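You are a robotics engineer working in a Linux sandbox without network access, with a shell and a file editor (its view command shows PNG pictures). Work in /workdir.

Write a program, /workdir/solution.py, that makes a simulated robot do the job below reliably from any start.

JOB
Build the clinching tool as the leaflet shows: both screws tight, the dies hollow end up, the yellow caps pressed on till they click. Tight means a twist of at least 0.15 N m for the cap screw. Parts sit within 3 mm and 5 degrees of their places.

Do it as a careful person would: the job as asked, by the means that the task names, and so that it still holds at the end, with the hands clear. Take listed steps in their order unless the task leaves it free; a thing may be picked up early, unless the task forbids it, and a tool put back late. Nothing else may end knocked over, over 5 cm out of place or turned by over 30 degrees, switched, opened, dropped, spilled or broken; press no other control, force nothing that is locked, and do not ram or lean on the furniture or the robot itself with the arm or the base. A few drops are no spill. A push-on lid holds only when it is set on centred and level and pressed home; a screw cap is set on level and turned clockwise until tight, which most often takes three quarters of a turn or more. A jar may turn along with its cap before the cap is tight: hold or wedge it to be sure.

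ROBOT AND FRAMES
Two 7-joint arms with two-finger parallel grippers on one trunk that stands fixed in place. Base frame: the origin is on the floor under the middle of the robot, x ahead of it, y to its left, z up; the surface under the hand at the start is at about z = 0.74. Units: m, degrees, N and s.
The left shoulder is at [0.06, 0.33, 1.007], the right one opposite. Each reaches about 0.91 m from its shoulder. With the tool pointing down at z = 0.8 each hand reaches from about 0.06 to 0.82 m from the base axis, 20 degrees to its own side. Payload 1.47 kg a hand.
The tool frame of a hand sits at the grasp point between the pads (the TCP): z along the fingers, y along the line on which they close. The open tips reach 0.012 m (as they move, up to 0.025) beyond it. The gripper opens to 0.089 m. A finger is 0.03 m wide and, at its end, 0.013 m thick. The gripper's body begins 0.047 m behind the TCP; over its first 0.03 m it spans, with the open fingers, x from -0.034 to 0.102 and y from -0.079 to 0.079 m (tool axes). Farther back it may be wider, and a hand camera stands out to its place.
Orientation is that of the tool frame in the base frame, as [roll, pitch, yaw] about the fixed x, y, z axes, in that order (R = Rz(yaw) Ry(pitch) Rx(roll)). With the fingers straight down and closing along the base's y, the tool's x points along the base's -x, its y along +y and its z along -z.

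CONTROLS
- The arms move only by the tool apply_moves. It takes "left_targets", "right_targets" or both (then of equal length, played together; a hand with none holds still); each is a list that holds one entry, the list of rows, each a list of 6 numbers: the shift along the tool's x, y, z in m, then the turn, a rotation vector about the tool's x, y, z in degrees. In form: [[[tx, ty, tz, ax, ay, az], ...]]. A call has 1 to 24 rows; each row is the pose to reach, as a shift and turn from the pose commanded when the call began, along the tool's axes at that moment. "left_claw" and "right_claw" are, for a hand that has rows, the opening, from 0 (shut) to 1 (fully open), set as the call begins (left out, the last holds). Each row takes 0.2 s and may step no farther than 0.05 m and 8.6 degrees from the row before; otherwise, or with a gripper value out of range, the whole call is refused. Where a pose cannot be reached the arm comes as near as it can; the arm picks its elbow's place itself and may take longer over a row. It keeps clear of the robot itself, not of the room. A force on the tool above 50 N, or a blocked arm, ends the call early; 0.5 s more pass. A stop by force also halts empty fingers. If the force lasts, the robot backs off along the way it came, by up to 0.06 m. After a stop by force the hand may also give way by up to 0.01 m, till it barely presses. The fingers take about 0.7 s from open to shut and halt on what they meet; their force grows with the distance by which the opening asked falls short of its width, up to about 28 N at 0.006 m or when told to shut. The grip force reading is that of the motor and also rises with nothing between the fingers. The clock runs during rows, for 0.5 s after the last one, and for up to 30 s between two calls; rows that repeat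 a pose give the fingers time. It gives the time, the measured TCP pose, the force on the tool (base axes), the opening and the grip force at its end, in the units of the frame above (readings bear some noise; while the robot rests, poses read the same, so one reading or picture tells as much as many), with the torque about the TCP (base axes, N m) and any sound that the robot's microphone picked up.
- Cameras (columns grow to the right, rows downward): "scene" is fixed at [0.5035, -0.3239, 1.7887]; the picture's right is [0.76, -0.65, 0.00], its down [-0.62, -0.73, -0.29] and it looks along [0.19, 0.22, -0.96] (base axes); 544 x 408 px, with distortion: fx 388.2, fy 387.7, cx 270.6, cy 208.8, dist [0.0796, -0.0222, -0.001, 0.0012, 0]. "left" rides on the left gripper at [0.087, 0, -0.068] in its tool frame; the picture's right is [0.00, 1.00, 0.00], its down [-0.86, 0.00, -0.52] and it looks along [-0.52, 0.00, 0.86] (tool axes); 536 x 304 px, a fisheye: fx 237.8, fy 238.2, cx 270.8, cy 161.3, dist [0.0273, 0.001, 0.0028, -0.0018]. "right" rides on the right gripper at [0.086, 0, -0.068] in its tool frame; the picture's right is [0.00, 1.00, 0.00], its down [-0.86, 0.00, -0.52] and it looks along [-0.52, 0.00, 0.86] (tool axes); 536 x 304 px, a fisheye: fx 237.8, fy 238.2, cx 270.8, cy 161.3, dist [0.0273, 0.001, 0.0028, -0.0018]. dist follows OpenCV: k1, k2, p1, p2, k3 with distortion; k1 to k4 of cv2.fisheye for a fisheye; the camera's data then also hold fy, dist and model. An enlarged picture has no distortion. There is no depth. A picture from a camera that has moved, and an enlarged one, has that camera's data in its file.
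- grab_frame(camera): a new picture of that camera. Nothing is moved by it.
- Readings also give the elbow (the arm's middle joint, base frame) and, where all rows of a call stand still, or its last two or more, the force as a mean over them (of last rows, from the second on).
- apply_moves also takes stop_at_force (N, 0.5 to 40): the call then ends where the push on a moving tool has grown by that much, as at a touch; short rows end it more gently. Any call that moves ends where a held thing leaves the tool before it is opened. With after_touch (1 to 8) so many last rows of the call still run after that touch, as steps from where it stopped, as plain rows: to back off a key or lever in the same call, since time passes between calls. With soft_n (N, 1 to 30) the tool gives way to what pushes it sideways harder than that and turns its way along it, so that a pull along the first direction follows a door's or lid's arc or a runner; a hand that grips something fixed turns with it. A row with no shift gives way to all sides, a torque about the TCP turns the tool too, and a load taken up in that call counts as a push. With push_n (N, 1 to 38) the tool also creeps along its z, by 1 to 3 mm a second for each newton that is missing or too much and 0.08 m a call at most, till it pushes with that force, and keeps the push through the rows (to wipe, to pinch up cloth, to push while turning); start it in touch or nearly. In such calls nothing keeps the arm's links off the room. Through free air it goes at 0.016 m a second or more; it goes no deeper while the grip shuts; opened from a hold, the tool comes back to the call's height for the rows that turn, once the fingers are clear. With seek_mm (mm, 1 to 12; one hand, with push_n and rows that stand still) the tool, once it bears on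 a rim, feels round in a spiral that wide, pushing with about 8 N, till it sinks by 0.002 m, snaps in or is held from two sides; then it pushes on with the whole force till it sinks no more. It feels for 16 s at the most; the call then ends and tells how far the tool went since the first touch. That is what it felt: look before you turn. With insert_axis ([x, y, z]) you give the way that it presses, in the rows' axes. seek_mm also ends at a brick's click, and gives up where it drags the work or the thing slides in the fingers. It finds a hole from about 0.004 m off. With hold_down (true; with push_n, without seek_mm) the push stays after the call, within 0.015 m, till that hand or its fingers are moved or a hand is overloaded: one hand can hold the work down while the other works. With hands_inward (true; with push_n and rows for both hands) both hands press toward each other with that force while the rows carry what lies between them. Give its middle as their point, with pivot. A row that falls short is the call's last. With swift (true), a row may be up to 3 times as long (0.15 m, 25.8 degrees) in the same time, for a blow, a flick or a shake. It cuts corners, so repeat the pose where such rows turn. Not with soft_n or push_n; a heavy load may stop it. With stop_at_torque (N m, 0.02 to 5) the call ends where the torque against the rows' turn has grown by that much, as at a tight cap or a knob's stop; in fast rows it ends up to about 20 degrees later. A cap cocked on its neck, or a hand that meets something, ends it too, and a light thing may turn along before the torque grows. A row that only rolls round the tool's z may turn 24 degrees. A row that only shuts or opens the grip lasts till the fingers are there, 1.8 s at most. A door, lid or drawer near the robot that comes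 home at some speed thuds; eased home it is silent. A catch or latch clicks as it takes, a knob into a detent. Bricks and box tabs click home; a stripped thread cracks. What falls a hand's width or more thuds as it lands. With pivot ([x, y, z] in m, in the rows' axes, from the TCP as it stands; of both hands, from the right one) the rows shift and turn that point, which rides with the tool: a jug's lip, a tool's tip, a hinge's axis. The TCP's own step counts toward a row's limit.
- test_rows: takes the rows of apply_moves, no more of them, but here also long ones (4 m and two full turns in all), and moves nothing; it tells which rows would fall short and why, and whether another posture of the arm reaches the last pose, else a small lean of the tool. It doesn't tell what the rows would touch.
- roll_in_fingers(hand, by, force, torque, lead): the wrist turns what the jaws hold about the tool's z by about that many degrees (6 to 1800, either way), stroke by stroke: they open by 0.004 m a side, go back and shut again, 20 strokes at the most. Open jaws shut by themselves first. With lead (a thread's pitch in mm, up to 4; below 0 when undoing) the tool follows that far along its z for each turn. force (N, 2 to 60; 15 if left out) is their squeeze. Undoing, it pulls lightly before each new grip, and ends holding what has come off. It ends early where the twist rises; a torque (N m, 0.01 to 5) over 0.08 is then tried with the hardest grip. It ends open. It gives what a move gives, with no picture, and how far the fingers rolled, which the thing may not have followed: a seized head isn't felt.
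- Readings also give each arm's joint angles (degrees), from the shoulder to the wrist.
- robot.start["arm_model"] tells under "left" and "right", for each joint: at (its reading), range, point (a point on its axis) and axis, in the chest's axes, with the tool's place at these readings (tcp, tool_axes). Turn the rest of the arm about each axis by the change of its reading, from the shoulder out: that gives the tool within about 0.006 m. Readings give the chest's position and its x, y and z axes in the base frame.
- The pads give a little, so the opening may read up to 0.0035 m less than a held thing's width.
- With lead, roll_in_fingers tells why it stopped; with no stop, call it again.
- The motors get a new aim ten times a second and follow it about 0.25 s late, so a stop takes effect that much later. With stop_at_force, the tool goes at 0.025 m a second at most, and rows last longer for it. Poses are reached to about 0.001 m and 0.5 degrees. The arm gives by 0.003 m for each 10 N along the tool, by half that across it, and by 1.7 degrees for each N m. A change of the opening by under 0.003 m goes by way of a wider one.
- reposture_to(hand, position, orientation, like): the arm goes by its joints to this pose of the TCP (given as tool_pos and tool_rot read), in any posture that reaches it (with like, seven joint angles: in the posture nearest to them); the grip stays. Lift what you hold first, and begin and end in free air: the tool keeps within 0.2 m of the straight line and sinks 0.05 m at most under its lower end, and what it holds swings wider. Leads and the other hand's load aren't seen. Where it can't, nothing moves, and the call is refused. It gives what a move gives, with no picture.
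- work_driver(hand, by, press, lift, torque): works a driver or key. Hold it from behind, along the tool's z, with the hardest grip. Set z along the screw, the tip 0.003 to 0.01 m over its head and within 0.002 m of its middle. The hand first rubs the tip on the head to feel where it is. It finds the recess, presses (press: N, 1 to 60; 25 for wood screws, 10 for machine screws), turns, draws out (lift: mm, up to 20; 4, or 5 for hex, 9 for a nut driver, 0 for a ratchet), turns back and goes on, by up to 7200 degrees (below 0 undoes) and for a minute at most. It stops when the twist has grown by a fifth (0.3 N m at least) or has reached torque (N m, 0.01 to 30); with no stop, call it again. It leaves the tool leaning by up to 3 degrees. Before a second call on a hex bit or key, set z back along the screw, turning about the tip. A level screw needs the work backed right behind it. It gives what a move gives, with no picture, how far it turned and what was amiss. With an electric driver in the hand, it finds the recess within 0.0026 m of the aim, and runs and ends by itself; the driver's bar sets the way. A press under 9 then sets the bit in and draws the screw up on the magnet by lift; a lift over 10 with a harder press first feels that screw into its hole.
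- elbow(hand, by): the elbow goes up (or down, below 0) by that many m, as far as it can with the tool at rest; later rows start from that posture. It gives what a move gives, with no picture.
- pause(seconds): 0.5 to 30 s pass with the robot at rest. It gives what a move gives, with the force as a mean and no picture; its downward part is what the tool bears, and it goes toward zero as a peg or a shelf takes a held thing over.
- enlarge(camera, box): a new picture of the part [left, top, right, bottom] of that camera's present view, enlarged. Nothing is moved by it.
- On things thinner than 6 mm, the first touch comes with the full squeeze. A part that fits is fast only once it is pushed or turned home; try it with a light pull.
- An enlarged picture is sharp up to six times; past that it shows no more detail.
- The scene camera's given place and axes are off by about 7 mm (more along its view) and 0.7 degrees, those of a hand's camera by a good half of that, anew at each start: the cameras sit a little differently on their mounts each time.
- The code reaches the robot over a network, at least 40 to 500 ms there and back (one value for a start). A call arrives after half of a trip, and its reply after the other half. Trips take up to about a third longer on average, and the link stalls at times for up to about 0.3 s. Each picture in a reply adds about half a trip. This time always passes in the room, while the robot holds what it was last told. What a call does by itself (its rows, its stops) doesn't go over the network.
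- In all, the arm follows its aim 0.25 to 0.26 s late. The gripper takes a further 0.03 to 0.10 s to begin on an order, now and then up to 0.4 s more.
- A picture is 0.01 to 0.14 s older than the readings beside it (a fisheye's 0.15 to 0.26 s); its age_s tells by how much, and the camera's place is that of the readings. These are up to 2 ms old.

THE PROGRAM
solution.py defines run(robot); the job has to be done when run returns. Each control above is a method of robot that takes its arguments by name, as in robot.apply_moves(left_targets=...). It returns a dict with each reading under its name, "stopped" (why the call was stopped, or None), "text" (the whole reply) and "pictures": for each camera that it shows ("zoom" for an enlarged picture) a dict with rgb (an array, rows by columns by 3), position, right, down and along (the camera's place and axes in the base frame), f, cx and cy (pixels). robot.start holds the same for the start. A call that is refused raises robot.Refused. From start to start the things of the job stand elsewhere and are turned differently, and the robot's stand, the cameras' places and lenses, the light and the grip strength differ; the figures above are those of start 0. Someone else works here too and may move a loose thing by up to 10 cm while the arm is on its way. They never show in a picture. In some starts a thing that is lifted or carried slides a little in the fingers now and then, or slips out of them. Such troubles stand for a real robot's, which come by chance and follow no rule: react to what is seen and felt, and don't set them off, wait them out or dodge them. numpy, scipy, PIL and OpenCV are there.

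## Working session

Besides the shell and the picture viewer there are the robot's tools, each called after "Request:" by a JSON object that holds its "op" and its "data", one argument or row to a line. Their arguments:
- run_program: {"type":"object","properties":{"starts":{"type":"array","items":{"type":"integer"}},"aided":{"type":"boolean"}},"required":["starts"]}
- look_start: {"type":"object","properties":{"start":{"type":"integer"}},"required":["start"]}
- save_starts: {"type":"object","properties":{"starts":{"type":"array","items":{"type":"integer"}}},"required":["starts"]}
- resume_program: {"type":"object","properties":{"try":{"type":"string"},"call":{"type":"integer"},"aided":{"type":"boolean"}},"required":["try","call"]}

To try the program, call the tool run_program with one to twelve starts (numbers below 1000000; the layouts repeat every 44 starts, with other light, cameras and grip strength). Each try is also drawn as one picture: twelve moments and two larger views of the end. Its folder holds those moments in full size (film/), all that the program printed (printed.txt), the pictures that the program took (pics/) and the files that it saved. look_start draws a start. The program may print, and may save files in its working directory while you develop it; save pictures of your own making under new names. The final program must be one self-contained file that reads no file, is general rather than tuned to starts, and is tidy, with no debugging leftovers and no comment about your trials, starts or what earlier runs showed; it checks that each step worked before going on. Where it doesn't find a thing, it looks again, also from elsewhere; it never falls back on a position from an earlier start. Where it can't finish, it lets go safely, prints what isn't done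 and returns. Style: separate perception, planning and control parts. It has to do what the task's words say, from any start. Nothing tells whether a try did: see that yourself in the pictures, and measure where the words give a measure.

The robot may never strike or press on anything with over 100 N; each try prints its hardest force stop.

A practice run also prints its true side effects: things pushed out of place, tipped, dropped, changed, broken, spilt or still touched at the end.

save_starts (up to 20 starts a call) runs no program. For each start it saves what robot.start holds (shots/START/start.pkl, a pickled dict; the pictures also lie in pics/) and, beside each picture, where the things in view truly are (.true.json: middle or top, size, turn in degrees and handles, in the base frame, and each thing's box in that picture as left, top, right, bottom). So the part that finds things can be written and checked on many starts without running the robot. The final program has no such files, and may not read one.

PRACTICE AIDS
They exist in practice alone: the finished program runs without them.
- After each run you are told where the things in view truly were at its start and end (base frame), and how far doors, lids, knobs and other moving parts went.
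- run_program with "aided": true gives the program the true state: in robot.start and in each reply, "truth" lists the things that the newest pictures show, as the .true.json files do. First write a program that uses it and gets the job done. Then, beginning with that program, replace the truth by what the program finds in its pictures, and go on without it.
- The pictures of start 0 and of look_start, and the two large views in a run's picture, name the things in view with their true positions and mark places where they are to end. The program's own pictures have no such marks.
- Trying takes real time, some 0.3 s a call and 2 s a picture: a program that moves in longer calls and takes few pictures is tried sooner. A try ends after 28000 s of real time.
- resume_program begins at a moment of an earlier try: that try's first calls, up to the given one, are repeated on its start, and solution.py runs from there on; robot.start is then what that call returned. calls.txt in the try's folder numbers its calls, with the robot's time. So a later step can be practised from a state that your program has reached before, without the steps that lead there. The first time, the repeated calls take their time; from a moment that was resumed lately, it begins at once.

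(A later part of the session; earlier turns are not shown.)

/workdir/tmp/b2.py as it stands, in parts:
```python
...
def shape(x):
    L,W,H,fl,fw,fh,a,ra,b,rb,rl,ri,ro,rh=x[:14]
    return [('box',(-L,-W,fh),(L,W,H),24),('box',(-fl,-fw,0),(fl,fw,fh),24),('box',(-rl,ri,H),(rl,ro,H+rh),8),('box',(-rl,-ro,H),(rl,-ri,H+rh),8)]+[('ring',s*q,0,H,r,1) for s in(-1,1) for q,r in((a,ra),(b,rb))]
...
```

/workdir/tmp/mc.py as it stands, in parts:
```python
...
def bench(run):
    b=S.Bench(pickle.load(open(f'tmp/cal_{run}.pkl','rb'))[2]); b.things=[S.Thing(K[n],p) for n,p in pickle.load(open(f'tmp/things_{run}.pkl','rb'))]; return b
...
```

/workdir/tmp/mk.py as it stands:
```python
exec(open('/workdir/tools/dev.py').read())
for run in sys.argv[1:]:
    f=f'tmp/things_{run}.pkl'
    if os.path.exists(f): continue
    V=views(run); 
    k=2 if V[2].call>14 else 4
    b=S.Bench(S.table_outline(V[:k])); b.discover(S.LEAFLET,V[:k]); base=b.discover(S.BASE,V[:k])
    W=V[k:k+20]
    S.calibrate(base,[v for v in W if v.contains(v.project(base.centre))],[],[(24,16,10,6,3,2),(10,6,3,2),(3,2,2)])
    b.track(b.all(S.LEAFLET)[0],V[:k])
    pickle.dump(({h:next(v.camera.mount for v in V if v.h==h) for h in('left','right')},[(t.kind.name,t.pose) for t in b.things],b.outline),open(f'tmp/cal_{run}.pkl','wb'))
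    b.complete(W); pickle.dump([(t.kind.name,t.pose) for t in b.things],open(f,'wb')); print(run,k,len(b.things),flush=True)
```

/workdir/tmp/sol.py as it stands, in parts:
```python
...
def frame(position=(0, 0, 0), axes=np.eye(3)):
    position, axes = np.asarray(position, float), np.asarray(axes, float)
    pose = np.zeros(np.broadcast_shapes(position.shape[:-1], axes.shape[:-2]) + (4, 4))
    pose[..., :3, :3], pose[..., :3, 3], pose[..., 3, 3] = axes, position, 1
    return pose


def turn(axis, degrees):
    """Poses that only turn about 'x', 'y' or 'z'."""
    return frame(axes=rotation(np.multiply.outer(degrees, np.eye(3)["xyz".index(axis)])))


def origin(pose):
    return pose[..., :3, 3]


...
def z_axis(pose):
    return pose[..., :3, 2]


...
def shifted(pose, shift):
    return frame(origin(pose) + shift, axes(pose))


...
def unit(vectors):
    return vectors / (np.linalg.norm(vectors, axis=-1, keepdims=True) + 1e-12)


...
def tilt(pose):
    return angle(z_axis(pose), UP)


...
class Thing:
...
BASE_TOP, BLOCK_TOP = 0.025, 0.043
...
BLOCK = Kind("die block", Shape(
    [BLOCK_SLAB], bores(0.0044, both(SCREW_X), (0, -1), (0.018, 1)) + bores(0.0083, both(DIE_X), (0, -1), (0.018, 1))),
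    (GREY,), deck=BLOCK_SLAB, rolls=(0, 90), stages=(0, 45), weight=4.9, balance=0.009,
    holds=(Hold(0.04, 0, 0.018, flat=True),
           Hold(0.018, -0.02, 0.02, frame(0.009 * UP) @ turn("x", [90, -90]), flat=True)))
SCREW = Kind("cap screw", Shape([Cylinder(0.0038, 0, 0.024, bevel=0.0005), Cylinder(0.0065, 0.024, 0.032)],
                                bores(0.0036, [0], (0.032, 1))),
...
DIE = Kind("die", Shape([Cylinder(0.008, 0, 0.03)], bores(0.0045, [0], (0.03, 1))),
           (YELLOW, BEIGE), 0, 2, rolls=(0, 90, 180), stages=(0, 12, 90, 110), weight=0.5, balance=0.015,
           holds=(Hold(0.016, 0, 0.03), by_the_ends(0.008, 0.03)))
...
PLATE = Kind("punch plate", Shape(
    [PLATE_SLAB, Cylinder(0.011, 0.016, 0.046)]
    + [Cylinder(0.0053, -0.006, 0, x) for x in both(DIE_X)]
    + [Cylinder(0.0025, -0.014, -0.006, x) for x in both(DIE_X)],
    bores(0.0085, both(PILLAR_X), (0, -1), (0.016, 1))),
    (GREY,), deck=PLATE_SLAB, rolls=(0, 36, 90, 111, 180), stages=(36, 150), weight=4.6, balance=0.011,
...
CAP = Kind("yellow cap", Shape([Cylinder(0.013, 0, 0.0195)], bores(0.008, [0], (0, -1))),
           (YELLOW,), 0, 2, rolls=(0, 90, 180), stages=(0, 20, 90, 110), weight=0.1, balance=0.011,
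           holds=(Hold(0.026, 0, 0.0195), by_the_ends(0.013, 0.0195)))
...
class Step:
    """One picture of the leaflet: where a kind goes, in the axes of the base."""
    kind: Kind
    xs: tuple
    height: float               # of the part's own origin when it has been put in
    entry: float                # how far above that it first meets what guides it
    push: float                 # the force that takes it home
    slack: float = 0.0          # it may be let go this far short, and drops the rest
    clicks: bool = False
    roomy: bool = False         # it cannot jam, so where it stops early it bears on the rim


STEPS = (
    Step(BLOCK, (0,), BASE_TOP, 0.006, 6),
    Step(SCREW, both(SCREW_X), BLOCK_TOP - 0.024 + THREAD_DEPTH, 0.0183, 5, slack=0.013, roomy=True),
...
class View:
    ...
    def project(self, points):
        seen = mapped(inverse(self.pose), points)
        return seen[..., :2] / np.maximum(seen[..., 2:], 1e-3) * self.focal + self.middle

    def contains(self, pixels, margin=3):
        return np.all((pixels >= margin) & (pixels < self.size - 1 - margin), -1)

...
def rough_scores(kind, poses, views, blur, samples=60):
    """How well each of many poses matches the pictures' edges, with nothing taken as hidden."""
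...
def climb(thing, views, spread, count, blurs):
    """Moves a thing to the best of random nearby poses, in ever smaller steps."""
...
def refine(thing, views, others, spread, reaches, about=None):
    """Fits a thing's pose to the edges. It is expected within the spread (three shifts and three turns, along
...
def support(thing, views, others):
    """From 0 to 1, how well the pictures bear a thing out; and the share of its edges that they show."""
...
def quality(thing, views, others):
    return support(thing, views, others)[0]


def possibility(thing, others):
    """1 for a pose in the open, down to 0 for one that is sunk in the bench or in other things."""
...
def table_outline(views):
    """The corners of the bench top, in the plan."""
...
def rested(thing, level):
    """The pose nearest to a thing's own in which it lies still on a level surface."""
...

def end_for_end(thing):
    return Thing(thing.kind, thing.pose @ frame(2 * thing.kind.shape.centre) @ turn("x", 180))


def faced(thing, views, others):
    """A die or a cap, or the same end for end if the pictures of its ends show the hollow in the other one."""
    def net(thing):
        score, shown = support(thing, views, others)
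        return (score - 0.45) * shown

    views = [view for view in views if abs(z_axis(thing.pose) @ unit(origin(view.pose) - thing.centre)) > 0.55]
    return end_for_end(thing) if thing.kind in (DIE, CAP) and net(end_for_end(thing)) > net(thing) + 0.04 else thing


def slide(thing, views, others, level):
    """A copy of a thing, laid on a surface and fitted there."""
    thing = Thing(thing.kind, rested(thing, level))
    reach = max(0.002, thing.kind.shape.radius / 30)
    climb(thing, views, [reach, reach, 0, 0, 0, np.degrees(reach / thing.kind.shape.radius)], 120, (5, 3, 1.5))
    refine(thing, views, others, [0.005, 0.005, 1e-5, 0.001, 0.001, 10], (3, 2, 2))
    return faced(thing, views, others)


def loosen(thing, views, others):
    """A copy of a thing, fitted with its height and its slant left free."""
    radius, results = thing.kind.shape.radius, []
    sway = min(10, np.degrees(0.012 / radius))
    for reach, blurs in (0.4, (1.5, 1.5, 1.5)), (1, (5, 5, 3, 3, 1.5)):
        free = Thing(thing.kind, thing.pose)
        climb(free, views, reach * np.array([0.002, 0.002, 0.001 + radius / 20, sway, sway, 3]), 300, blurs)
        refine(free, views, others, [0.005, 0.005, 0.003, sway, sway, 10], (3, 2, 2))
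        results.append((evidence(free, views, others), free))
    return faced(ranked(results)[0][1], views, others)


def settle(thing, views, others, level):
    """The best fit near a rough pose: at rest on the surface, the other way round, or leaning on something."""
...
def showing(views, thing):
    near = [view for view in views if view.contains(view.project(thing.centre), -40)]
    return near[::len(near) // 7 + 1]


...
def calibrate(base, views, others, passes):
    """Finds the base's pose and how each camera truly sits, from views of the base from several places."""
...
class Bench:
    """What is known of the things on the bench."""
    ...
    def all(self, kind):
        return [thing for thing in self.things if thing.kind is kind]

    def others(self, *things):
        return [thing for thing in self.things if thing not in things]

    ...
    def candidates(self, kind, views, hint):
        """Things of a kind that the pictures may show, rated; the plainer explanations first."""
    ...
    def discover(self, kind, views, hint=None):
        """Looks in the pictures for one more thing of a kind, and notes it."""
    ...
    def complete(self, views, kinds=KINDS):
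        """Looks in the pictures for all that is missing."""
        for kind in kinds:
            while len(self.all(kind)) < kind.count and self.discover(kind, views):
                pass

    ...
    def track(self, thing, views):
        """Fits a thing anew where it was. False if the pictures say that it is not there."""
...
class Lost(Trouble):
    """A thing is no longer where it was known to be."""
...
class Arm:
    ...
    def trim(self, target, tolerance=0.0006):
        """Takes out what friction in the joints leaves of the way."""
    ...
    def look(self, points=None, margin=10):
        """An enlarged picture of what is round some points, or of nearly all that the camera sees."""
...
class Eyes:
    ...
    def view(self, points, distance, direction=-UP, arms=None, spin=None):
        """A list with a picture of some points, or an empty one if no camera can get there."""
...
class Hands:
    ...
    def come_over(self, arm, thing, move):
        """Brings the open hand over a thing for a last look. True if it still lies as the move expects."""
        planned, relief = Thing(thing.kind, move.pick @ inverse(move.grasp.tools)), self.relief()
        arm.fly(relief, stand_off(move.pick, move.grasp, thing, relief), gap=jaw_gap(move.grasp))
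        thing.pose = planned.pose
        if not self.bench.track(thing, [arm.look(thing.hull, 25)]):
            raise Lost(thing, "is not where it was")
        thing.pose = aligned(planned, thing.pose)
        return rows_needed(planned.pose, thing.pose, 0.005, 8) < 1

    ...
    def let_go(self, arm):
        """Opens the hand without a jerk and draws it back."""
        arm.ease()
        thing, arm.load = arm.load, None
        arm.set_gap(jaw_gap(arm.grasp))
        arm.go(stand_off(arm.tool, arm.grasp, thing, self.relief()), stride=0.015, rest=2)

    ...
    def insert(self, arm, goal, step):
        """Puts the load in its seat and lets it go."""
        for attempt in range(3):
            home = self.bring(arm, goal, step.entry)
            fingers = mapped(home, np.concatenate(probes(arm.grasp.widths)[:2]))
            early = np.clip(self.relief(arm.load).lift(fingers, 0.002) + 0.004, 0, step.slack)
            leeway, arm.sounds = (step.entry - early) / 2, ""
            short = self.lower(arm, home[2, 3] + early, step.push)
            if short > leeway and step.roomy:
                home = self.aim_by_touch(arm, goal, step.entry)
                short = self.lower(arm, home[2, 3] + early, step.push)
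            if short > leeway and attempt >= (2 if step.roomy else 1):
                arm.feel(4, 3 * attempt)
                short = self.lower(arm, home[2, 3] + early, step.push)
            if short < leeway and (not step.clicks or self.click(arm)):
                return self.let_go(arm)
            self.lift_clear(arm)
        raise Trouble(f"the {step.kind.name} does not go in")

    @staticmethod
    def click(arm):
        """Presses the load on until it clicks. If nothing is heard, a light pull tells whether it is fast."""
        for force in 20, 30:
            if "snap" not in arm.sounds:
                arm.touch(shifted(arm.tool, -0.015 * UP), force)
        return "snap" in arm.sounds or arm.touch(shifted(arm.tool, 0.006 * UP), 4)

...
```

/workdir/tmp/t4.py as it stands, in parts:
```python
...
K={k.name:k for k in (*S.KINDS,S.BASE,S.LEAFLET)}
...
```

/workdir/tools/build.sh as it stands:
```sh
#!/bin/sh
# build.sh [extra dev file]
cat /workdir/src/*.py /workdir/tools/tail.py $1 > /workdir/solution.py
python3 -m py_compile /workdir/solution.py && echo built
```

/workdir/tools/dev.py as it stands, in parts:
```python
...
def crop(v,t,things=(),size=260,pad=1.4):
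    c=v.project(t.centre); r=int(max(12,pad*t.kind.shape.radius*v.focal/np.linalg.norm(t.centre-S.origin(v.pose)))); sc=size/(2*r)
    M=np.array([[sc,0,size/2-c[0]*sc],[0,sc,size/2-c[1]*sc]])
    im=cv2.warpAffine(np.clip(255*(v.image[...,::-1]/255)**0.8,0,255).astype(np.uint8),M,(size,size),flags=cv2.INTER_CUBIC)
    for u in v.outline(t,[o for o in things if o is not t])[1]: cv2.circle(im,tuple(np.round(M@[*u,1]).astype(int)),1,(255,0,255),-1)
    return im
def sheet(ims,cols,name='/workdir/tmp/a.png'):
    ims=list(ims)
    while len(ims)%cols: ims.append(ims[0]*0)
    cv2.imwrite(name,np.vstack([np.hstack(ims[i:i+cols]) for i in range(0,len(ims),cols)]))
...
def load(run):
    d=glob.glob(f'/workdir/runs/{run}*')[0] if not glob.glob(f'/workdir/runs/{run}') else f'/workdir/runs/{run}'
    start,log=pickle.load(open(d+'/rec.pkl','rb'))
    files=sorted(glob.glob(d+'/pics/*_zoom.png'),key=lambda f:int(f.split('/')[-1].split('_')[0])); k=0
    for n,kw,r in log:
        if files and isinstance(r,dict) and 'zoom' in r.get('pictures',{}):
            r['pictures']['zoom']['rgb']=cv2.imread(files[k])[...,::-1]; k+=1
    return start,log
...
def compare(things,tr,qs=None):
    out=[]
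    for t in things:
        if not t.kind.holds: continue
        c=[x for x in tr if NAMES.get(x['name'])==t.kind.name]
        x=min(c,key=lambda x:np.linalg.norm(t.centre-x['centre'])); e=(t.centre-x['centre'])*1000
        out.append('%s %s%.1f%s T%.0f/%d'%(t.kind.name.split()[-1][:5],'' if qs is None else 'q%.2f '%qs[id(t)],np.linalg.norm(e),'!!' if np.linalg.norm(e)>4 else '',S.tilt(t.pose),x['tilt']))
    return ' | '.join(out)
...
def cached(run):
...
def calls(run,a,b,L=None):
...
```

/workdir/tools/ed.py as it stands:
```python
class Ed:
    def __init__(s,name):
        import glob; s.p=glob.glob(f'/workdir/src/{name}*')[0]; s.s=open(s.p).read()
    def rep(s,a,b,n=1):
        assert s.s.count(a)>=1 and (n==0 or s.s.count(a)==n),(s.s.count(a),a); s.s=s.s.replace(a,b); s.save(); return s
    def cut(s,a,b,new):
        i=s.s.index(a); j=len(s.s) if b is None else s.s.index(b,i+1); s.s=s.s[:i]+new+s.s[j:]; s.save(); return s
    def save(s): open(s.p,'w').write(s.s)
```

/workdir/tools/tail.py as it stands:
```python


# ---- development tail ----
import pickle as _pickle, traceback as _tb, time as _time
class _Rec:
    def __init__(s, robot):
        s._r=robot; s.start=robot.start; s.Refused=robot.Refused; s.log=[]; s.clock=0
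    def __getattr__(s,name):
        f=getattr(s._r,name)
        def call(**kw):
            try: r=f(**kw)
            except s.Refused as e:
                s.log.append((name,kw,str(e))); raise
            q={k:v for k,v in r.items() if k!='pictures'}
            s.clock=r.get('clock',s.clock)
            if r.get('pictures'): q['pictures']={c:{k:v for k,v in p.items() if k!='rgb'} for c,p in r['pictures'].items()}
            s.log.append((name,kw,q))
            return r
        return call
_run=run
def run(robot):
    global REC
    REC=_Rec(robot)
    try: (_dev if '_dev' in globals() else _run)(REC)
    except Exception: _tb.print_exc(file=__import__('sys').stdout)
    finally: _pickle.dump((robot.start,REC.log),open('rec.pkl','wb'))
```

```bash
cd /workdir; for s in 55 ; do echo == $s; grep -v "find_on_seat.*none\|recover done" runs/026_start$s/trace.txt | sed 's/yellow //; s/cap screw/screw/; s/mm (.*deg//' | tail -n +14 | cut -c1-110; done
```

```text
== 55
 157   292 lower short -0.0 calls 3 F[ 1.2  0.7 -4.5]  
 161   297 find_on_seat die block q0.96 d(0.1 -0.2 -0.4) 
 161   297 plan_move cap R c0.9 seat w26 b13 lean0/0 spin17/-1 
 170   315 track cap True q0.93 d(0.2 0.0 0.0) 
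 176   326 TROUBLE the cap could not be gripped 
 190   350 discover cap [ 0.7005 -0.0666  0.7497] T0 q0.86 
 190   350 plan_move cap R c0.9 seat w26 b13 lean0/0 spin5/-1 
 195   360 track cap True q0.92 d(0.3 0.1 -0.0) 
 202   376 DROP cap [ 0.533 -0.529  0.838] T28
 215   396 discover cap [ 0.542  -0.5702  0.753 ] T90 q0.87 
 228   418 discover cap [ 0.5421 -0.5699  0.753 ] T90 q0.82 
 238   437 plan_move die L c2.1 seat w16 b6 lean0/0 spin-7/10 
 245   450 track die True q0.85 d(-0.1 0.4 -0.0) 
 251   464 DROP die [0.445 0.443 0.785] T28
 266   487 discover die [0.4824 0.4508 0.748 ] T90 q0.77 
 279   513 discover die [0.4829 0.4507 0.748 ] T90 q0.76 
 288   528 plan_move cap R c6.4 seat w26 b12 lean40/50 spin131/54 [16.6s]
 296   559 track cap True q0.84 d(-0.0 -0.6 -0.3) 
 304   576 DROP cap [ 0.54  -0.521  0.807] T93
 317   599 discover cap [ 0.6615 -0.5418  0.7497] T180 q0.88 
 330   620 discover cap [ 0.6615 -0.5416  0.7498] T180 q0.84 [3.6s]
 330   620 plan_move screw L c1.8 seat w13 b7 lean1/0 spin13/12 
 338   638 track screw True q0.78 d(0.6 0.5 -0.0) 
 347   655 DROP screw [0.447 0.322 0.813] T30
 360   676 discover screw [0.3771 0.2932 0.7457] T83 q0.56 [24.3s]
 373   724 discover screw [0.377  0.2929 0.7457] T83 q0.65 
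 373   724 plan_move cap R c17.1 stage[ 0.35 -0.01] T110 w26 b11 lean50/20 spin55/37 [24.7s]
 380   764 track cap True q0.92 d(-0.2 -0.1 -0.0) 
 389   784 fit_in_hand q0.92 d(0.1 -0.2 0.1) 
 396   794 track cap False q0.01 d(0.0 0.0 0.0) 
 396   794 TROUBLE the cap did not stay where it was put 
 410   820 discover cap [ 0.3352 -0.0095  0.753 ] T90 q0.86 [3.0s]
 424   848 discover cap [ 0.3352 -0.0095  0.753 ] T90 q0.81 
 436   872 plan_move cap R c5.9 seat w26 b12 lean40/50 spin68/54 
 445   891 track cap True q0.87 d(0.0 -0.3 -0.3) 
 452   907 DROP cap [ 0.529 -0.52   0.816] T74
 466   931 discover cap [ 0.4799 -0.5667  0.7498] T180 q0.92 [3.6s]
 480   956 discover cap [ 0.4802 -0.5666  0.7498] T180 q0.86 [3.3s]
 480   956 plan_move die L c15.8 stage[ 0.35 -0.  ] T90 w16 b18 lean0/0 spin-3/-40 [20.2s]
 487   991 track die True q0.84 d(-0.2 0.1 -0.2) 
 497  1012 fit_in_hand q0.86 d(0.2 0.4 0.4) 
 504  1022 track die True q0.82 d(0.1 -0.2 -0.0) 
 504  1022 plan_move die R c12.2 stage[ 0.35 -0.02] T12 w16 b4 lean40/38 spin70/37 [22.7s]
 513  1062 track die True q0.85 d(0.0 -0.1 -0.0) 
 522  1078 fit_in_hand q0.82 d(0.2 0.1 0.4) 
 531  1090 track die True q0.93 d(0.2 3.5 -0.0) 
 531  1090 plan_move die L c2.1 seat w16 b6 lean0/0 spin-10/10 
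 540  1109 track die True q0.81 d(-0.7 0.4 0.0) 
 548  1127 DROP die [0.439 0.455 0.828] T33
 562  1152 discover die [0.4377 0.4636 0.748 ] T90 q0.73 
 576  1179 discover die [0.4376 0.4638 0.748 ] T90 q0.74 
 585  1196 plan_move cap R c17.0 stage[ 0.54 -0.52] T110 w26 b11 lean50/20 spin47/19 [28.1s]
 593  1239 track cap True q0.93 d(-0.1 0.3 -0.0) 
 600  1253 fit_in_hand q0.82 d(0.2 -0.1 0.3) 
 610  1267 track cap False q0.00 d(0.0 0.0 0.0) 
 610  1267 TROUBLE the cap did not stay where it was put 
 624  1291 discover cap [ 0.5411 -0.5242  0.753 ] T90 q0.88 [4.0s]
 638  1316 discover cap [ 0.5418 -0.5242  0.753 ] T90 q0.90 
 648  1337 plan_move cap R c7.3 seat w26 b11 lean40/50 spin21/-3 [21.4s]
 653  1364 track cap True q0.85 d(-1.0 -0.1 -0.3) 
 662  1382 DROP cap [ 0.548 -0.521  0.851] T5
 675  1404 discover cap [ 0.4613 -0.5235  0.753 ] T90 q0.88 [3.3s]
 688  1427 discover cap [ 0.4615 -0.5233  0.753 ] T90 q0.80 [3.1s]
 698  1448 plan_move die L c12.3 stage[ 0.35 -0.02] T12 w16 b4 lean30/48 spin-90/14 [21.7s]
 706  1484 track die True q0.82 d(0.1 -0.5 -0.2) 
 714  1500 fit_in_hand q0.86 d(-1.3 0.2 -0.3) 
 720  1509 track die False q0.00 d(0.0 0.0 0.0) 
 720  1509 TROUBLE the die did not stay where it was put 
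 735  1539 discover die [ 0.3477 -0.0184  0.755 ] T0 q0.90 
 735  1539 plan_move die R c2.2 seat w16 b6 lean0/0 spin-13/-8 
 744  1564 track die True q0.77 d(0.1 -0.3 -0.0) 
 752  1582 DROP die [ 0.603 -0.518  0.838] T35
 766  1606 discover die [ 0.5315 -0.5025  0.748 ] T90 q0.84 
 780  1630 discover die [ 0.5317 -0.5025  0.748 ] T90 q0.77 
 790  1649 plan_move screw L c11.8 seat w13 b3 lean53/30 spin-121/-43 [3.1s]
 799  1670 track screw True q0.74 d(-0.1 0.1 -0.1) 
 806  1685 DROP screw [0.45  0.249 0.848] T75
 820  1708 discover screw [0.2948 0.2455 0.7457] T83 q0.56 [18.9s]
 835  1750 discover screw [0.2945 0.2454 0.7454] T80 q0.53 [8.1s]
 835  1750 plan_move cap R c6.6 seat w26 b12 lean40/50 spin26/-3 [14.4s]
 842  1785 track cap True q0.89 d(-1.2 -0.2 -0.3) 
 850  1802 DROP cap [ 0.412 -0.554  0.841] T30
 865  1828 discover cap [ 0.4004 -0.5446  0.7498] T0 q0.87 
 865  1828 plan_move die R c12.2 stage[0.43 0.26] T12 w16 b4 lean30/48 spin5/55 [18.3s]
 870  1858 track die True q0.80 d(0.4 -0.1 -0.2) 
 880  1881 fit_in_hand q0.82 d(-0.7 -0.2 -0.3) 
 886  1890 track die False q0.00 d(0.0 0.0 0.0) 
 886  1890 TROUBLE the die did not stay where it was put 
 904  1922 discover die [0.4303 0.2568 0.755 ] T0 q0.50 [10.9s]
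 918  1955 discover die [0.4304 0.2567 0.755 ] T0 q0.71 
 918  1955 plan_move die R c2.1 seat w16 b6 lean0/0 spin7/-8 
 926  1973 track die True q0.84 d(0.3 0.1 -0.0) 
 933  1991 DROP die [ 0.535 -0.532  0.813] T26
 946  2012 discover die [ 0.5384 -0.5452  0.748 ] T90 q0.74 
 959  2034 discover die [ 0.5385 -0.5451  0.748 ] T90 q0.80 
 969  2052 plan_move cap R c2.2 seat w26 b10 lean10/10 spin110/-1 
 976  2065 track cap True q0.91 d(0.3 0.0 0.0) 
 985  2084 DROP cap [ 0.657 -0.481  0.859] T43
1000  2109 discover cap [ 0.7504 -0.5251  0.7498] T180 q0.87 
1012  2128 discover cap [ 0.7505 -0.5249  0.7498] T180 q0.89 
1012  2128 plan_move die R c12.4 stage[ 0.35 -0.02] T12 w16 b4 lean30/48 spin-45/-80 [19.8s]
1018  2158 track die True q0.82 d(0.2 -0.4 -0.2) 
1027  2177 fit_in_hand q0.89 d(-0.7 -0.0 -0.2) 
1037  2191 track die False q0.00 d(0.0 0.0 0.0) 
1037  2191 TROUBLE the die did not stay where it was put 
1050  2214 discover die [ 0.3468 -0.0203  0.755 ] T0 q0.92 
1050  2214 plan_move die R c2.1 seat w16 b6 lean0/0 spin2/-8 
1055  2225 track die True q0.87 d(-0.1 -0.2 -0.0) 
1065  2245 DROP die [ 0.547 -0.515  0.836] T35
1079  2268 discover die [ 0.5216 -0.5295  0.748 ] T90 q0.72 
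1092  2289 discover die [ 0.5217 -0.5295  0.748 ] T90 q0.72 
1102  2312 plan_move screw R c11.2 seat w13 b3 lean50/30 spin-103/-56 
1104  2312 can_follow NO 
1104  2312 plan_move screw R c12.9 stage[ 0.35 -0.02] T0 w13 b4 lean30/50 spin78/-81 [3.2s]
1106  2312 can_follow NO 
1106  2312 plan_move screw R c17.8 stage[ 0.36 -0.03] T83 w33 b6 lean3/0 spin-1/-2 
1112  2332 track screw True q0.60 d(-0.3 -0.2 0.1) 
1120  2348 fit_in_hand q0.48 d(-1.3 -0.1 0.5) 
1122  2350 fit_in_hand q0.57 d(0.0 0.1 -0.0) 
1130  2362 track screw True q0.58 d(2.2 0.8 -0.0) 
1130  2362 plan_move screw L c11.2 seat w13 b3 lean53/30 spin25/-43 
1139  2381 track screw True q0.69 d(-0.3 -0.4 -0.1) 
1146  2397 DROP screw [0.44  0.433 0.816] T56
```

```bash
cd /workdir; for s in 62 ; do echo == $s; grep -v "find_on_seat.*none\|recover done" runs/026_start$s/trace.txt | sed 's/yellow //; s/cap screw/screw/' | head -36 | cut -c1-130;  grep -v "find_on_seat.*none\|recover done" runs/026_start$s/trace.txt | sed 's/yellow //; s/cap screw/screw/; s/mm (.*deg//' | tail -n +37 | grep -B3 "TROUBLE" | cut -c1-110; done; echo == 46;  grep -v "find_on_seat.*none\|recover done" runs/026_start46/trace.txt | grep -B3 TROUBLE | cut -c1-120; cat > tmp/q1.py <<'E'
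exec(open('/workdir/tools/dev.py').read())
run='026_start62'
L=pickle.load(open(f'runs/{run}/rec.pkl','rb'))
a=[int(l.split()[0]) for l in open(f'runs/{run}/trace.txt') if ' lower ' in l]
for k in a[:2]: calls(run,k-5,k+4,L)
for i,(n,kw,r) in enumerate(L[1][:a[2]+20],1):
    if n=='enlarge' and i>a[0]-10:
        for t in r['truth']:
            if t['name']=='die block': print(i,t['centre'],t['yaw'])
E
python3 tmp/q1.py
```

```text
== 62
   8    14 discover leaflet [ 0.8    -0.0876  0.8728] T0 q0.44 [3.2s]
   8    14 discover base [4.217e-01 1.000e-04 7.555e-01] T0 q0.59 
  12    24 discover leaflet [ 0.8005 -0.0873  0.8728] T0 q0.50 
  12    24 discover base [ 4.245e-01 -7.000e-04  7.555e-01] T0 q0.53 
  91   140 track leaflet True q0.89 d(-5.5 -0.7 -0.0)mm (0.0 -0.0 -1.0)deg 
  91   140 discover rack [0.5195 0.3098 0.749 ] T0 q0.82 [4.1s]
  91   140 discover hex key [ 0.3915 -0.3815  0.8092] T3 q0.84 
  91   140 discover punch plate [ 0.4644 -0.156   0.7659] T65 q0.49 [32.1s]
  91   140 discover screw [0.4896 0.3012 0.756 ] T0 q0.59 [21.2s]
  91   140 take_stock 18 things [120.7s]
 101   187 discover hex key [ 0.3895 -0.3821  0.8098] T2 q0.74 
 114   214 discover punch plate [ 0.4626 -0.1574  0.7657] T70 q0.67 [10.6s]
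 128   250 discover screw [0.4899 0.3018 0.756 ] T0 q0.78 
 143   275 track key holder True q0.79 d(0.5 0.1 0.0)mm (-0.0 0.0 -0.2)deg 
 143   275 plan_move die block R c1.3 seat w40 b12 lean0/0 spin-52/47 
 149   283 track die block True q0.92 d(-0.0 -0.5 -0.0)mm (0.0 0.0 0.0)deg 
 157   298 fit_in_hand q0.90 d(0.0 -0.2 0.3)mm (0.1 -0.1 -0.0)deg 
 162   305 lower short -0.2 calls 3 F[-1.96 -0.73  1.01]  
 166   310 find_on_seat die block q0.95 d(0.2 1.4 -0.6)mm (-0.2 0.1 0.0)deg 
 181   334 find_on_seat die block q0.84 d(0.4 2.0 0.4)mm (-0.1 0.1 0.0)deg 
 181   334 TROUBLE the die block is not home 
 199   364 find_on_seat die block q0.86 d(0.1 1.9 0.6)mm (-0.1 -0.0 0.0)deg 
 199   364 discover die block [0.4197 0.0017 0.7746] T0 q0.86 
 199   364 plan_move die block R c1.3 seat w40 b12 lean0/0 spin47/47 
 205   372 track die block True q0.93 d(0.2 -0.1 -0.5)mm (0.1 0.1 0.0)deg 
 214   386 fit_in_hand q0.95 d(0.2 -0.2 0.4)mm (0.1 0.3 -0.0)deg 
 222   397 lower short -0.5 calls 3 F[-0.9  0.1 -5.9]  
 226   402 find_on_seat die block q0.92 d(0.2 1.3 -0.7)mm (-0.2 0.0 -0.2)deg 
 241   425 find_on_seat die block q0.85 d(0.1 1.8 0.4)mm (-0.1 0.0 -0.2)deg 
 241   425 TROUBLE the die block is not home 
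 259   456 find_on_seat die block q0.87 d(-0.0 1.7 0.0)mm (-0.0 0.2 -0.2)deg 
 259   456 discover die block [0.4195 0.0015 0.774 ] T0 q0.87 
 259   456 plan_move die block R c1.5 seat w40 b12 lean0/0 spin47/47 
 265   463 track die block True q0.94 d(0.3 -0.1 0.0)mm (0.1 -0.1 0.0)deg 
 273   476 fit_in_hand q0.92 d(-0.1 -0.2 0.3)mm (0.1 -0.5 0.1)deg 
 278   483 lower short -0.1 calls 3 F[-0.2  0.2 -5.2]  
 316   552 discover cap [0.6049 0.067  0.7497] T0 q0.86 
 316   552 plan_move die L c2.2 seat w16 b6 lean0/0 spin-60/14 
 321   563 track die True q0.88 d(0.6 0.3 -0.0) 
 330   578 TROUBLE the die has slipped out of the fingers 
--
 357   624 discover die [0.4397 0.1845 0.748 ] T90 q0.69 
 369   649 plan_move die R c15.7 stage[ 0.58 -0.03] T90 w30 b24 lean0/0 spin-12/14 [20.6s]
 374   676 track die True q0.81 d(-0.2 -0.2 -0.2) 
 381   688 TROUBLE the die has slipped out of the fingers 
--
 776  1504 track die True q0.84 d(-0.2 -5.0 0.0) 
 776  1504 plan_move die L c2.1 seat w16 b6 lean0/0 spin4/14 
 783  1514 track die True q0.85 d(0.0 -0.1 -0.0) 
 787  1521 TROUBLE the die has slipped out of the fingers 
--
 843  1615 discover die [0.6774 0.3135 0.7465] T88 q0.73 
 853  1632 plan_move screw R c12.8 stage[ 0.53 -0.54] T0 w13 b4 lean33/50 spin-16/52 
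 860  1647 track screw True q0.56 d(0.1 -0.8 -0.1) 
 864  1654 TROUBLE the screw could not be gripped 
== 46
 516   925 discover die [0.6569 0.525  0.748 ] T90 q0.72 
 525   938 plan_move cap screw L c14.6 seat w13 b3 lean43/40 spin-127/-78 
 531   948 track cap screw True q0.59 d(-0.2 0.1 -0.1)mm (0.0 -0.0 -0.1)deg 
 542   966 TROUBLE the cap screw has slipped out of the fingers 
--
 720  1360 track die True q0.89 d(-0.3 -2.6 -0.0)mm (-0.0 0.0 -0.0)deg 
 720  1360 plan_move die L c2.1 seat w16 b6 lean0/0 spin6/-2 
 725  1366 track die True q0.81 d(0.2 -0.5 0.0)mm (0.0 -0.0 0.0)deg 
 730  1375 TROUBLE the die has slipped out of the fingers 
--
 873  1641 track die True q0.78 d(0.1 0.6 -0.2)mm (0.0 0.0 0.1)deg 
 881  1656 fit_in_hand q0.87 d(-0.5 -0.0 -0.2)mm (-0.0 -0.8 -0.1)deg 
 891  1668 track die False q0.00 d(0.0 0.0 0.0)mm (0.0 0.0 0.0)deg 
 891  1668 TROUBLE the die did not stay where it was put 
157 enlarge {}
158 299 r app 4 0.4183 0.0000 0.8095 F0.8 -0.1 -5.4 Tz0.01 g40.0/21   
159 300 r app 2 0.4196 0.0000 0.8091 F0.6 0.3 -4.9 Tz0.03 g40.0/21   
160 302 r app 7 0.4201 0.0007 0.7989 F-0.3 0.1 -4.2 Tz0.03 g40.0/21 force=4 the force on the tool changed by as much 
161 304 r app 3 0.4201 0.0007 0.7991 F0.0 -0.4 -5.2 Tz0.01 g40.0/21   
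162 305 r app 4 0.4200 0.0010 0.7988 F-0.3 -1.1 -4.5 Tz0.01 g40.0/21 force=6 the force on the tool changed by as much 
163 307 r app 3 0.4201 0.0012 0.7986 F-0.1 0.4 -4.7 Tz0.00 g40.0/21   
164 308 r app 3 0.4200 0.0012 0.7986 F-0.4 0.1 -0.4 Tz0.00 g52.0/0 claw=0.58  
165 310 r app 6 0.4202 0.0015 0.8539 F-0.6 -1.0 -0.2 Tz-0.04 g52.0/0   
166 enlarge {}
217 390 r app 2 0.4204 0.0002 0.8082 F-1.4 -0.6 -5.1 Tz-0.01 g39.9/21   
218 391 r app 2 0.4200 -0.0011 0.8085 F0.0 0.7 -5.9 Tz-0.04 g39.9/20   
219 392 r app 2 0.4193 -0.0003 0.8087 F0.1 -0.2 -4.4 Tz-0.01 g39.9/22   
220 394 r app 7 0.4199 0.0005 0.7977 F0.1 0.0 -4.1 Tz0.00 g39.9/21 force=4 the force on the tool changed by as much 
221 396 r app 3 0.4202 0.0009 0.7979 F-0.5 -0.2 -5.6 Tz0.03 g39.9/20   
222 397 r app 3 0.4201 0.0007 0.7977 F-0.9 0.1 -5.9 Tz0.03 g39.9/21 force=6 the force on the tool changed by as much 
223 398 r app 3 0.4201 0.0014 0.7977 F-2.0 -1.5 1.8 Tz0.12 g39.9/21   
224 400 r app 3 0.4200 0.0015 0.7978 F-0.4 0.5 -0.4 Tz0.02 g51.7/0 claw=0.58  
225 402 r app 6 0.4197 0.0007 0.8515 F-0.1 -0.5 -0.1 Tz0.04 g51.7/0   
226 enlarge {}
157 [0.42, 0.001, 0.795] 90.0
166 [0.42, 0.002, 0.774] 90.0
171 [0.42, 0.002, 0.774] 90.0
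176 [0.42, 0.002, 0.774] 90.0
181 [0.42, 0.002, 0.774] 90.0
189 [0.42, 0.002, 0.774] 90.0
194 [0.42, 0.002, 0.774] 90.0
199 [0.42, 0.002, 0.774] 90.0
205 [0.42, 0.002, 0.774] 90.0
214 [0.419, 0.001, 0.795] 90.0
226 [0.42, 0.002, 0.774] 90.0
231 [0.42, 0.002, 0.774] 90.0
236 [0.42, 0.002, 0.774] 90.0
241 [0.42, 0.002, 0.774] 90.0
249 [0.42, 0.002, 0.774] 90.0
254 [0.42, 0.002, 0.774] 90.0
259 [0.42, 0.002, 0.774] 90.0
265 [0.42, 0.002, 0.774] 90.0
273 [0.42, 0.001, 0.795] 90.0
282 [0.42, 0.0, 0.774] 90.0
291 [0.42, 0.0, 0.774] 90.0
```

```bash
cd /workdir; OMP_NUM_THREADS=1 timeout 500 python3 tmp/mk.py 026_start62; cat > tmp/q3.py <<'E'
exec(open('/workdir/tools/dev.py').read())
run='026_start62'
V,b,base=cached(run); K={k.name:k for k in (*S.KINDS,S.BASE,S.LEAFLET)}
b.things=[S.Thing(K[n],p) for n,p in pickle.load(open(f'tmp/things_{run}.pkl','rb'))]
t=b.all(S.PLATE)[0]; print(t.centre,S.tilt(t.pose))
W=[v for v in V if 101<v.call<=114]; print([v.call for v in W])
print([x for x in W[0].truth if x['name']=='punch plate'])
b.things.remove(t)
for sc,c in b.candidates(S.PLATE,W,t):
    if c: print('%.2f'%sc,c.centre,S.tilt(c.pose),S.support(c,W,b.things),S.possibility(c,b.things))
s=b.discover(S.PLATE,W,t); print(s.centre,S.tilt(s.pose))
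sheet([crop(v,s,b.things,420,1.1) for v in W],3)
E
OMP_NUM_THREADS=1 python3 tmp/q3.py
```

```text
026_start62 4 18
[ 0.4644 -0.156   0.7659] 65.10583679102575
[106, 110, 114]
[{'name': 'punch plate', 'centre': [0.463, -0.172, 0.76], 'size': [0.208, 0.044, 0.06], 'yaw': -179.0, 'tilt': 111, 'foot_top_z': [0.729, 0.792]}]
0.50 [ 0.452  -0.1723  0.761 ] 110.9999007387472 (0.5011584758758545, 1.9823232323232323) 1.0
0.19 [ 0.3782 -0.0141  0.7922] 90.51311615655717 (0.18555046617984772, 0.9065656565656566) 1.0
0.60 [ 0.4626 -0.1574  0.7657] 69.61660308237477 (0.6686276197433472, 1.3888888888888888) 1.0
0.57 [ 0.4626 -0.1574  0.7657] 69.58478020159797 (0.6694953441619873, 1.3888888888888888) 1.0
[ 0.4626 -0.1574  0.7657] 69.61660308237477
```

View /workdir/tmp/a.png

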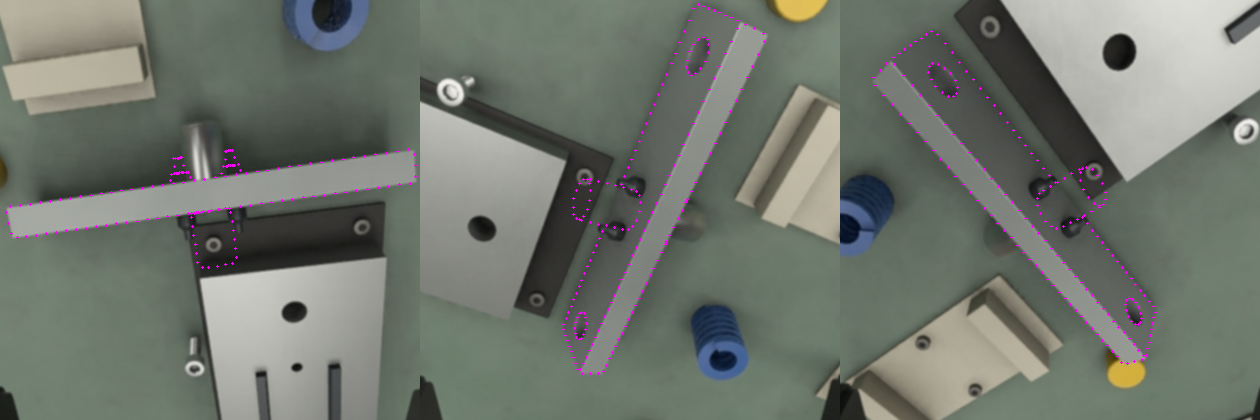

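```bash
cd /workdir; cat > tmp/e1.py <<'E'
import sys; sys.path.insert(0,'/workdir/tools')
from ed import Ed
c=Ed('c_')
c.cut("def end_for_end(thing):","def loosen(",'''def end_for_end(thing):
    middle = origin(thing.kind.deck.pose) if thing.kind.deck else thing.kind.shape.centre
    return Thing(thing.kind, thing.pose @ frame(2 * middle) @ turn("x", 180))


def faced(thing, views, others):
    """A thing, or the same end for end if the pictures show its hollow or its shank on the other side."""
    def net(thing):
        score, shown = support(thing, views, others)
        return (score - 0.45) * shown

    if thing.kind in (DIE, CAP):
        views = [view for view in views if abs(z_axis(thing.pose) @ unit(origin(view.pose) - thing.centre)) > 0.55]
    elif thing.kind is not PLATE:
        return thing
    return end_for_end(thing) if net(end_for_end(thing)) > net(thing) + 0.04 else thing


def shunt(thing, views):
    """Moves a slab along its length to where its ends match best. Its sides look the same all along."""
    if thing.kind.deck:
        poses = thing.pose @ frame(np.outer(np.linspace(-0.2, 0.2, 61), [thing.kind.shape.radius, 0, 0]))
        thing.pose = poses[np.argmax(rough_scores(thing.kind, poses, views, 1.5, 400))]


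def slide(thing, views, others, level):
    """A copy of a thing, laid on a surface and fitted there."""
    thing = Thing(thing.kind, rested(thing, level))
    reach = max(0.002, thing.kind.shape.radius / 30)
    climb(thing, views, [reach, reach, 0, 0, 0, np.degrees(reach / thing.kind.shape.radius)], 120, (5, 3, 1.5))
    shunt(thing, views)
    refine(thing, views, others, [0.005, 0.005, 1e-5, 0.001, 0.001, 10], (3, 2, 2))
    return faced(thing, views, others)


''')
c.rep('''300, blurs)
        refine(free''','''300, blurs)
        shunt(free, views)
        refine(free''')
h=Ed('h_')
h.rep('''        if not self.bench.track(thing, [arm.look(thing.hull, 25)]):
            raise Lost(thing, "did not stay where it was put")
''','''        thing.doubtful = not self.bench.track(thing, [arm.look(thing.hull, 25)])
''')
h.rep('''self.click(arm)):
                return self.let_go(arm)
''','''self.click(arm)):
                if step.slides:
                    arm.trim(shifted(arm.tool, goal[:3, 0] * (goal[:3, 0] @ (origin(home) - origin(arm.tool)))))
                return self.let_go(arm)
''')
b=Ed('b_')
b.rep('''    clicks: bool = False
''','''    clicks: bool = False
    slides: bool = False        # nothing guides it along its own x
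''')
b.rep("Step(BLOCK, (0,), BASE_TOP, 0.006, 6),","Step(BLOCK, (0,), BASE_TOP, 0.006, 6, slides=True),")
E
python3 tmp/e1.py; OMP_NUM_THREADS=1 python3 tmp/q3.py
cat > tmp/q4.py <<'E'
exec(open('/workdir/tools/dev.py').read())
for run in sys.argv[1:]:
    V=views(run); k=2 if V[2].call>14 else (4 if V[4].call>18 else 6)
    b=S.Bench(S.table_outline(V[:k])); b.discover(S.LEAFLET,V[:k]); base=b.discover(S.BASE,V[:k])
    W=V[k:k+20]; t0=time.time()
    S.calibrate(base,[v for v in W if v.contains(v.project(base.centre))],[],[(24,16,10,6,3,2),(10,6,3,2),(3,2,2)])
    b.track(b.all(S.LEAFLET)[0],V[:k])
    pickle.dump(({h:next(v.camera.mount for v in V if v.h==h) for h in('left','right')},[(t.kind.name,t.pose) for t in b.things],b.outline),open(f'tmp/cal_{run}.pkl','wb'))
    b.complete(W); pickle.dump([(t.kind.name,t.pose) for t in b.things],open(f'tmp/things_{run}.pkl','wb'))
    tr=[t for v in W for t in v.truth]
    qs={id(t):S.quality(t,S.showing(W,t),b.others(t)) for t in b.things}
    print(run,k,len(b.things),'%.0fs'%(time.time()-t0),base.centre,' '.join('%s q%.2f'%(t.kind.name,qs[id(t)]) for t in b.things if not t.kind.holds),'\n   ',compare(b.things,tr,qs),flush=True)
    del V,W
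E
(OMP_NUM_THREADS=1 nohup python3 tmp/q4.py 026_start62 025_start14 025_start9 025_start11 026_start46 025_start16 > tmp/o1.txt 2>&1 & OMP_NUM_THREADS=1 nohup python3 tmp/q4.py 025_start17 025_start19 025_start1 026_start55 026_start50 025_start0 > tmp/o2.txt 2>&1 &) ; sleep 500; cat tmp/o1.txt tmp/o2.txt
```

```text
[ 0.4644 -0.156   0.7659] 65.10583679102575
[106, 110, 114]
[{'name': 'punch plate', 'centre': [0.463, -0.172, 0.76], 'size': [0.208, 0.044, 0.06], 'yaw': -179.0, 'tilt': 111, 'foot_top_z': [0.729, 0.792]}]
0.72 [ 0.463  -0.1722  0.761 ] 110.999893680714 (0.7175488471984863, 1.9545454545454546) 1.0
0.19 [ 0.3782 -0.0141  0.7922] 90.51311615655717 (0.18555046617984772, 0.9065656565656566) 1.0
0.62 [ 0.4628 -0.1724  0.7601] 110.38339691762523 (0.6925420761108398, 1.7828282828282829) 1.0
0.59 [ 0.4628 -0.1724  0.7601] 110.39632033630527 (0.6939067840576172, 1.7828282828282829) 1.0
[ 0.463  -0.1722  0.761 ] 110.999893680714
026_start62 4 18 126s [ 0.4196 -0.0002  0.7555] leaflet q0.00 base q0.88 rack q0.83 rest q0.87 key holder q0.80 
    key q0.84 2.5 T3/1 | plate q0.59 1.9 T115/111 | block q0.83 0.6 T0/0 | sprin q0.84 0.9 T0/0 | sprin q0.82 0.6 T0/0 | pilla q0.81 0.6 T0/0 | pilla q0.79 1.0 T0/0 | cap q0.84 0.3 T0/0 | cap q0.84 1.3 T0/0 | die q0.87 0.7 T0/0 | die q0.83 0.9 T0/0 | screw q0.70 0.5 T0/0 | screw q0.58 0.7 T0/0
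025_start14 2 18 63s [0.4697 0.0004 0.7555] leaflet q0.63 base q0.88 rack q0.83 rest q0.88 key holder q0.83 
    key q0.81 2.6 T2/1 | plate q0.72 1.2 T111/111 | block q0.89 0.5 T0/0 | sprin q0.87 1.1 T0/0 | sprin q0.84 0.9 T0/0 | pilla q0.83 0.7 T0/0 | pilla q0.79 0.6 T0/0 | cap q0.83 0.6 T0/0 | cap q0.81 0.9 T0/0 | die q0.91 0.8 T0/0 | die q0.92 1.3 T0/0 | screw q0.00 4.3!! T180/0 | screw q0.80 0.4 T0/0
025_start9 2 17 100s [ 0.4698 -0.0001  0.7555] leaflet q0.00 base q0.87 rack q0.83 rest q0.87 key holder q0.80 
    key q0.83 2.1 T2/1 | plate q0.87 0.5 T36/36 | block q0.87 0.4 T0/0 | sprin q0.93 0.4 T0/0 | sprin q0.88 0.3 T0/0 | pilla q0.80 0.5 T0/0 | pilla q0.78 0.5 T0/0 | cap q0.90 0.6 T0/0 | cap q0.85 0.8 T0/0 | die q0.81 0.8 T0/0 | screw q0.72 0.6 T0/0 | screw q0.72 189.6!! T15/82
025_start11 2 18 110s [0.4699 0.     0.7555] leaflet q0.00 base q0.90 rack q0.84 rest q0.85 key holder q0.84 
    key q0.77 4.3!! T0/1 | plate q0.81 0.7 T21/22 | block q0.87 0.2 T0/0 | sprin q0.88 0.6 T0/0 | sprin q0.88 0.6 T0/0 | pilla q0.83 0.5 T0/0 | pilla q0.80 0.2 T0/0 | cap q0.89 0.3 T0/0 | cap q0.77 1.0 T0/0 | die q0.96 0.2 T0/0 | die q0.92 0.4 T0/0 | screw q0.80 0.1 T0/0 | screw q0.72 0.4 T1/0
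025_start17 2 18 94s [ 0.4203 -0.0002  0.7555] leaflet q0.89 base q0.89 rack q0.84 rest q0.86 key holder q0.79 
    key q0.85 2.2 T2/1 | plate q0.67 1.6 T115/111 | block q0.78 0.9 T0/0 | sprin q0.88 0.4 T0/0 | sprin q0.88 0.2 T0/0 | pilla q0.78 0.3 T0/0 | pilla q0.74 0.6 T0/0 | cap q0.85 0.9 T0/0 | cap q0.86 0.7 T0/0 | die q0.90 0.8 T0/0 | die q0.89 0.7 T0/0 | screw q0.68 0.2 T0/0 | screw q0.66 0.5 T0/0
025_start19 2 18 76s [ 0.5704 -0.0001  0.7555] leaflet q0.00 base q0.90 rack q0.85 rest q0.83 key holder q0.84 
    key q0.82 2.4 T2/1 | plate q0.81 0.3 T36/36 | block q0.90 0.3 T0/0 | sprin q0.87 0.3 T0/0 | sprin q0.83 0.4 T0/0 | pilla q0.87 0.9 T0/0 | pilla q0.77 0.3 T0/0 | cap q0.88 0.9 T0/0 | cap q0.88 0.4 T0/0 | die q0.73 0.6 T0/0 | die q0.74 0.8 T0/0 | screw q0.79 0.4 T0/0 | screw q0.72 0.7 T0/0
025_start1 2 18 94s [0.4697 0.0999 0.7555] leaflet q0.67 base q0.91 rack q0.81 rest q0.86 key holder q0.82 
    key q0.83 2.4 T3/1 | plate q0.88 0.7 T11/12 | block q0.88 0.4 T0/0 | sprin q0.87 0.3 T0/0 | sprin q0.85 1.0 T0/0 | pilla q0.78 0.5 T0/0 | pilla q0.66 0.5 T0/0 | cap q0.88 0.5 T0/0 | cap q0.88 0.4 T0/0 | die q0.92 0.5 T0/0 | die q0.68 0.3 T0/0 | screw q0.73 0.5 T0/0 | screw q0.58 1.8 T35/33
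026_start55 2 18 134s [ 0.4695 -0.0004  0.7555] leaflet q0.00 base q0.91 rack q0.85 rest q0.86 key holder q0.84 
    key q0.87 2.4 T1/1 | plate q0.87 1.1 T21/22 | block q0.86 0.8 T0/0 | sprin q0.90 0.9 T0/0 | sprin q0.87 1.2 T0/0 | pilla q0.84 0.5 T0/0 | pilla q0.81 0.9 T0/0 | cap q0.89 0.5 T0/0 | cap q0.79 1.0 T0/0 | die q0.92 0.9 T0/0 | die q0.51 0.6 T180/0 | screw q0.77 0.9 T0/0 | screw q0.77 1.2 T1/0
```

```bash
cd /workdir; sleep 120; cat tmp/o1.txt tmp/o2.txt | grep -A1 "start46\|start16\|start50\|start0"; pkill -f q4.py; tools/build.sh tools/trace.py; cp -r src tmp/src_027
```

```text
026_start46 2 17 118s [0.6201 0.05   0.7555] leaflet q0.00 base q0.94 rack q0.83 key holder q0.84 
    key q0.87 1.5 T2/1 | plate q0.93 0.2 T1/0 | block q0.92 0.5 T0/0 | sprin q0.90 0.5 T0/0 | sprin q0.84 0.2 T0/0 | pilla q0.84 0.3 T0/0 | pilla q0.75 0.5 T0/0 | cap q0.86 0.6 T0/0 | cap q0.86 0.7 T0/0 | die q0.90 0.4 T0/0 | die q0.87 0.5 T0/0 | screw q0.76 0.5 T0/0 | screw q0.75 0.2 T0/0
--
026_start50 2 18 120s [0.4201 0.1504 0.7555] leaflet q0.00 base q0.94 rack q0.87 rest q0.88 key holder q0.80 
    key q0.81 2.6 T2/1 | plate q0.88 0.3 T0/0 | block q0.87 0.4 T0/0 | sprin q0.85 1.1 T0/0 | sprin q0.81 0.5 T0/0 | pilla q0.83 0.6 T0/0 | pilla q0.77 0.8 T0/0 | cap q0.84 1.2 T0/0 | cap q0.89 0.4 T0/0 | die q0.95 0.1 T0/0 | die q0.88 0.4 T0/0 | screw q0.75 0.2 T0/0 | screw q0.73 0.7 T0/0
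built
```

Request:
{"op": "run_program", "data": {
  "starts": [20,21,22,23,24,25,26,27,28,29,30,31]
}}

```text
start 20: the simulator could not run this start; take another

start 21: the simulator could not run this start; take another

start 22: the simulator could not run this start; take another

start 23: the simulator could not run this start; take another

start 24: the simulator could not run this start; take another

start 25: the simulator could not run this start; take another

start 26: the simulator could not run this start; take another

start 27: the simulator could not run this start; take another

start 28: the simulator could not run this start; take another

start 29: the simulator could not run this start; take another

start 30: the simulator could not run this start; take another

start 31: the simulator could not run this start; take another
```

```bash
cd /workdir; ls runs | tail -8; df -h /workdir /tmp | cat; free -m; du -sh runs; python3 -c "import solution; print('imports')"; ls
```

```text
027_start24
027_start25
027_start26
027_start27
027_start28
027_start29
027_start30
027_start31
Filesystem      Size  Used Avail Use% Mounted on
/dev/vda        252G  2.5G   79G   4% /
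/dev/vda        252G  2.5G   79G   4% /
               total        used        free      shared  buff/cache   available
Mem:            3987         305        3736          13         139        3681
Swap:              0           0           0
1.1G	runs
imports
__pycache__
pics
runs
shots
solution.py
src
start0
tmp
tools
trace.txt
```

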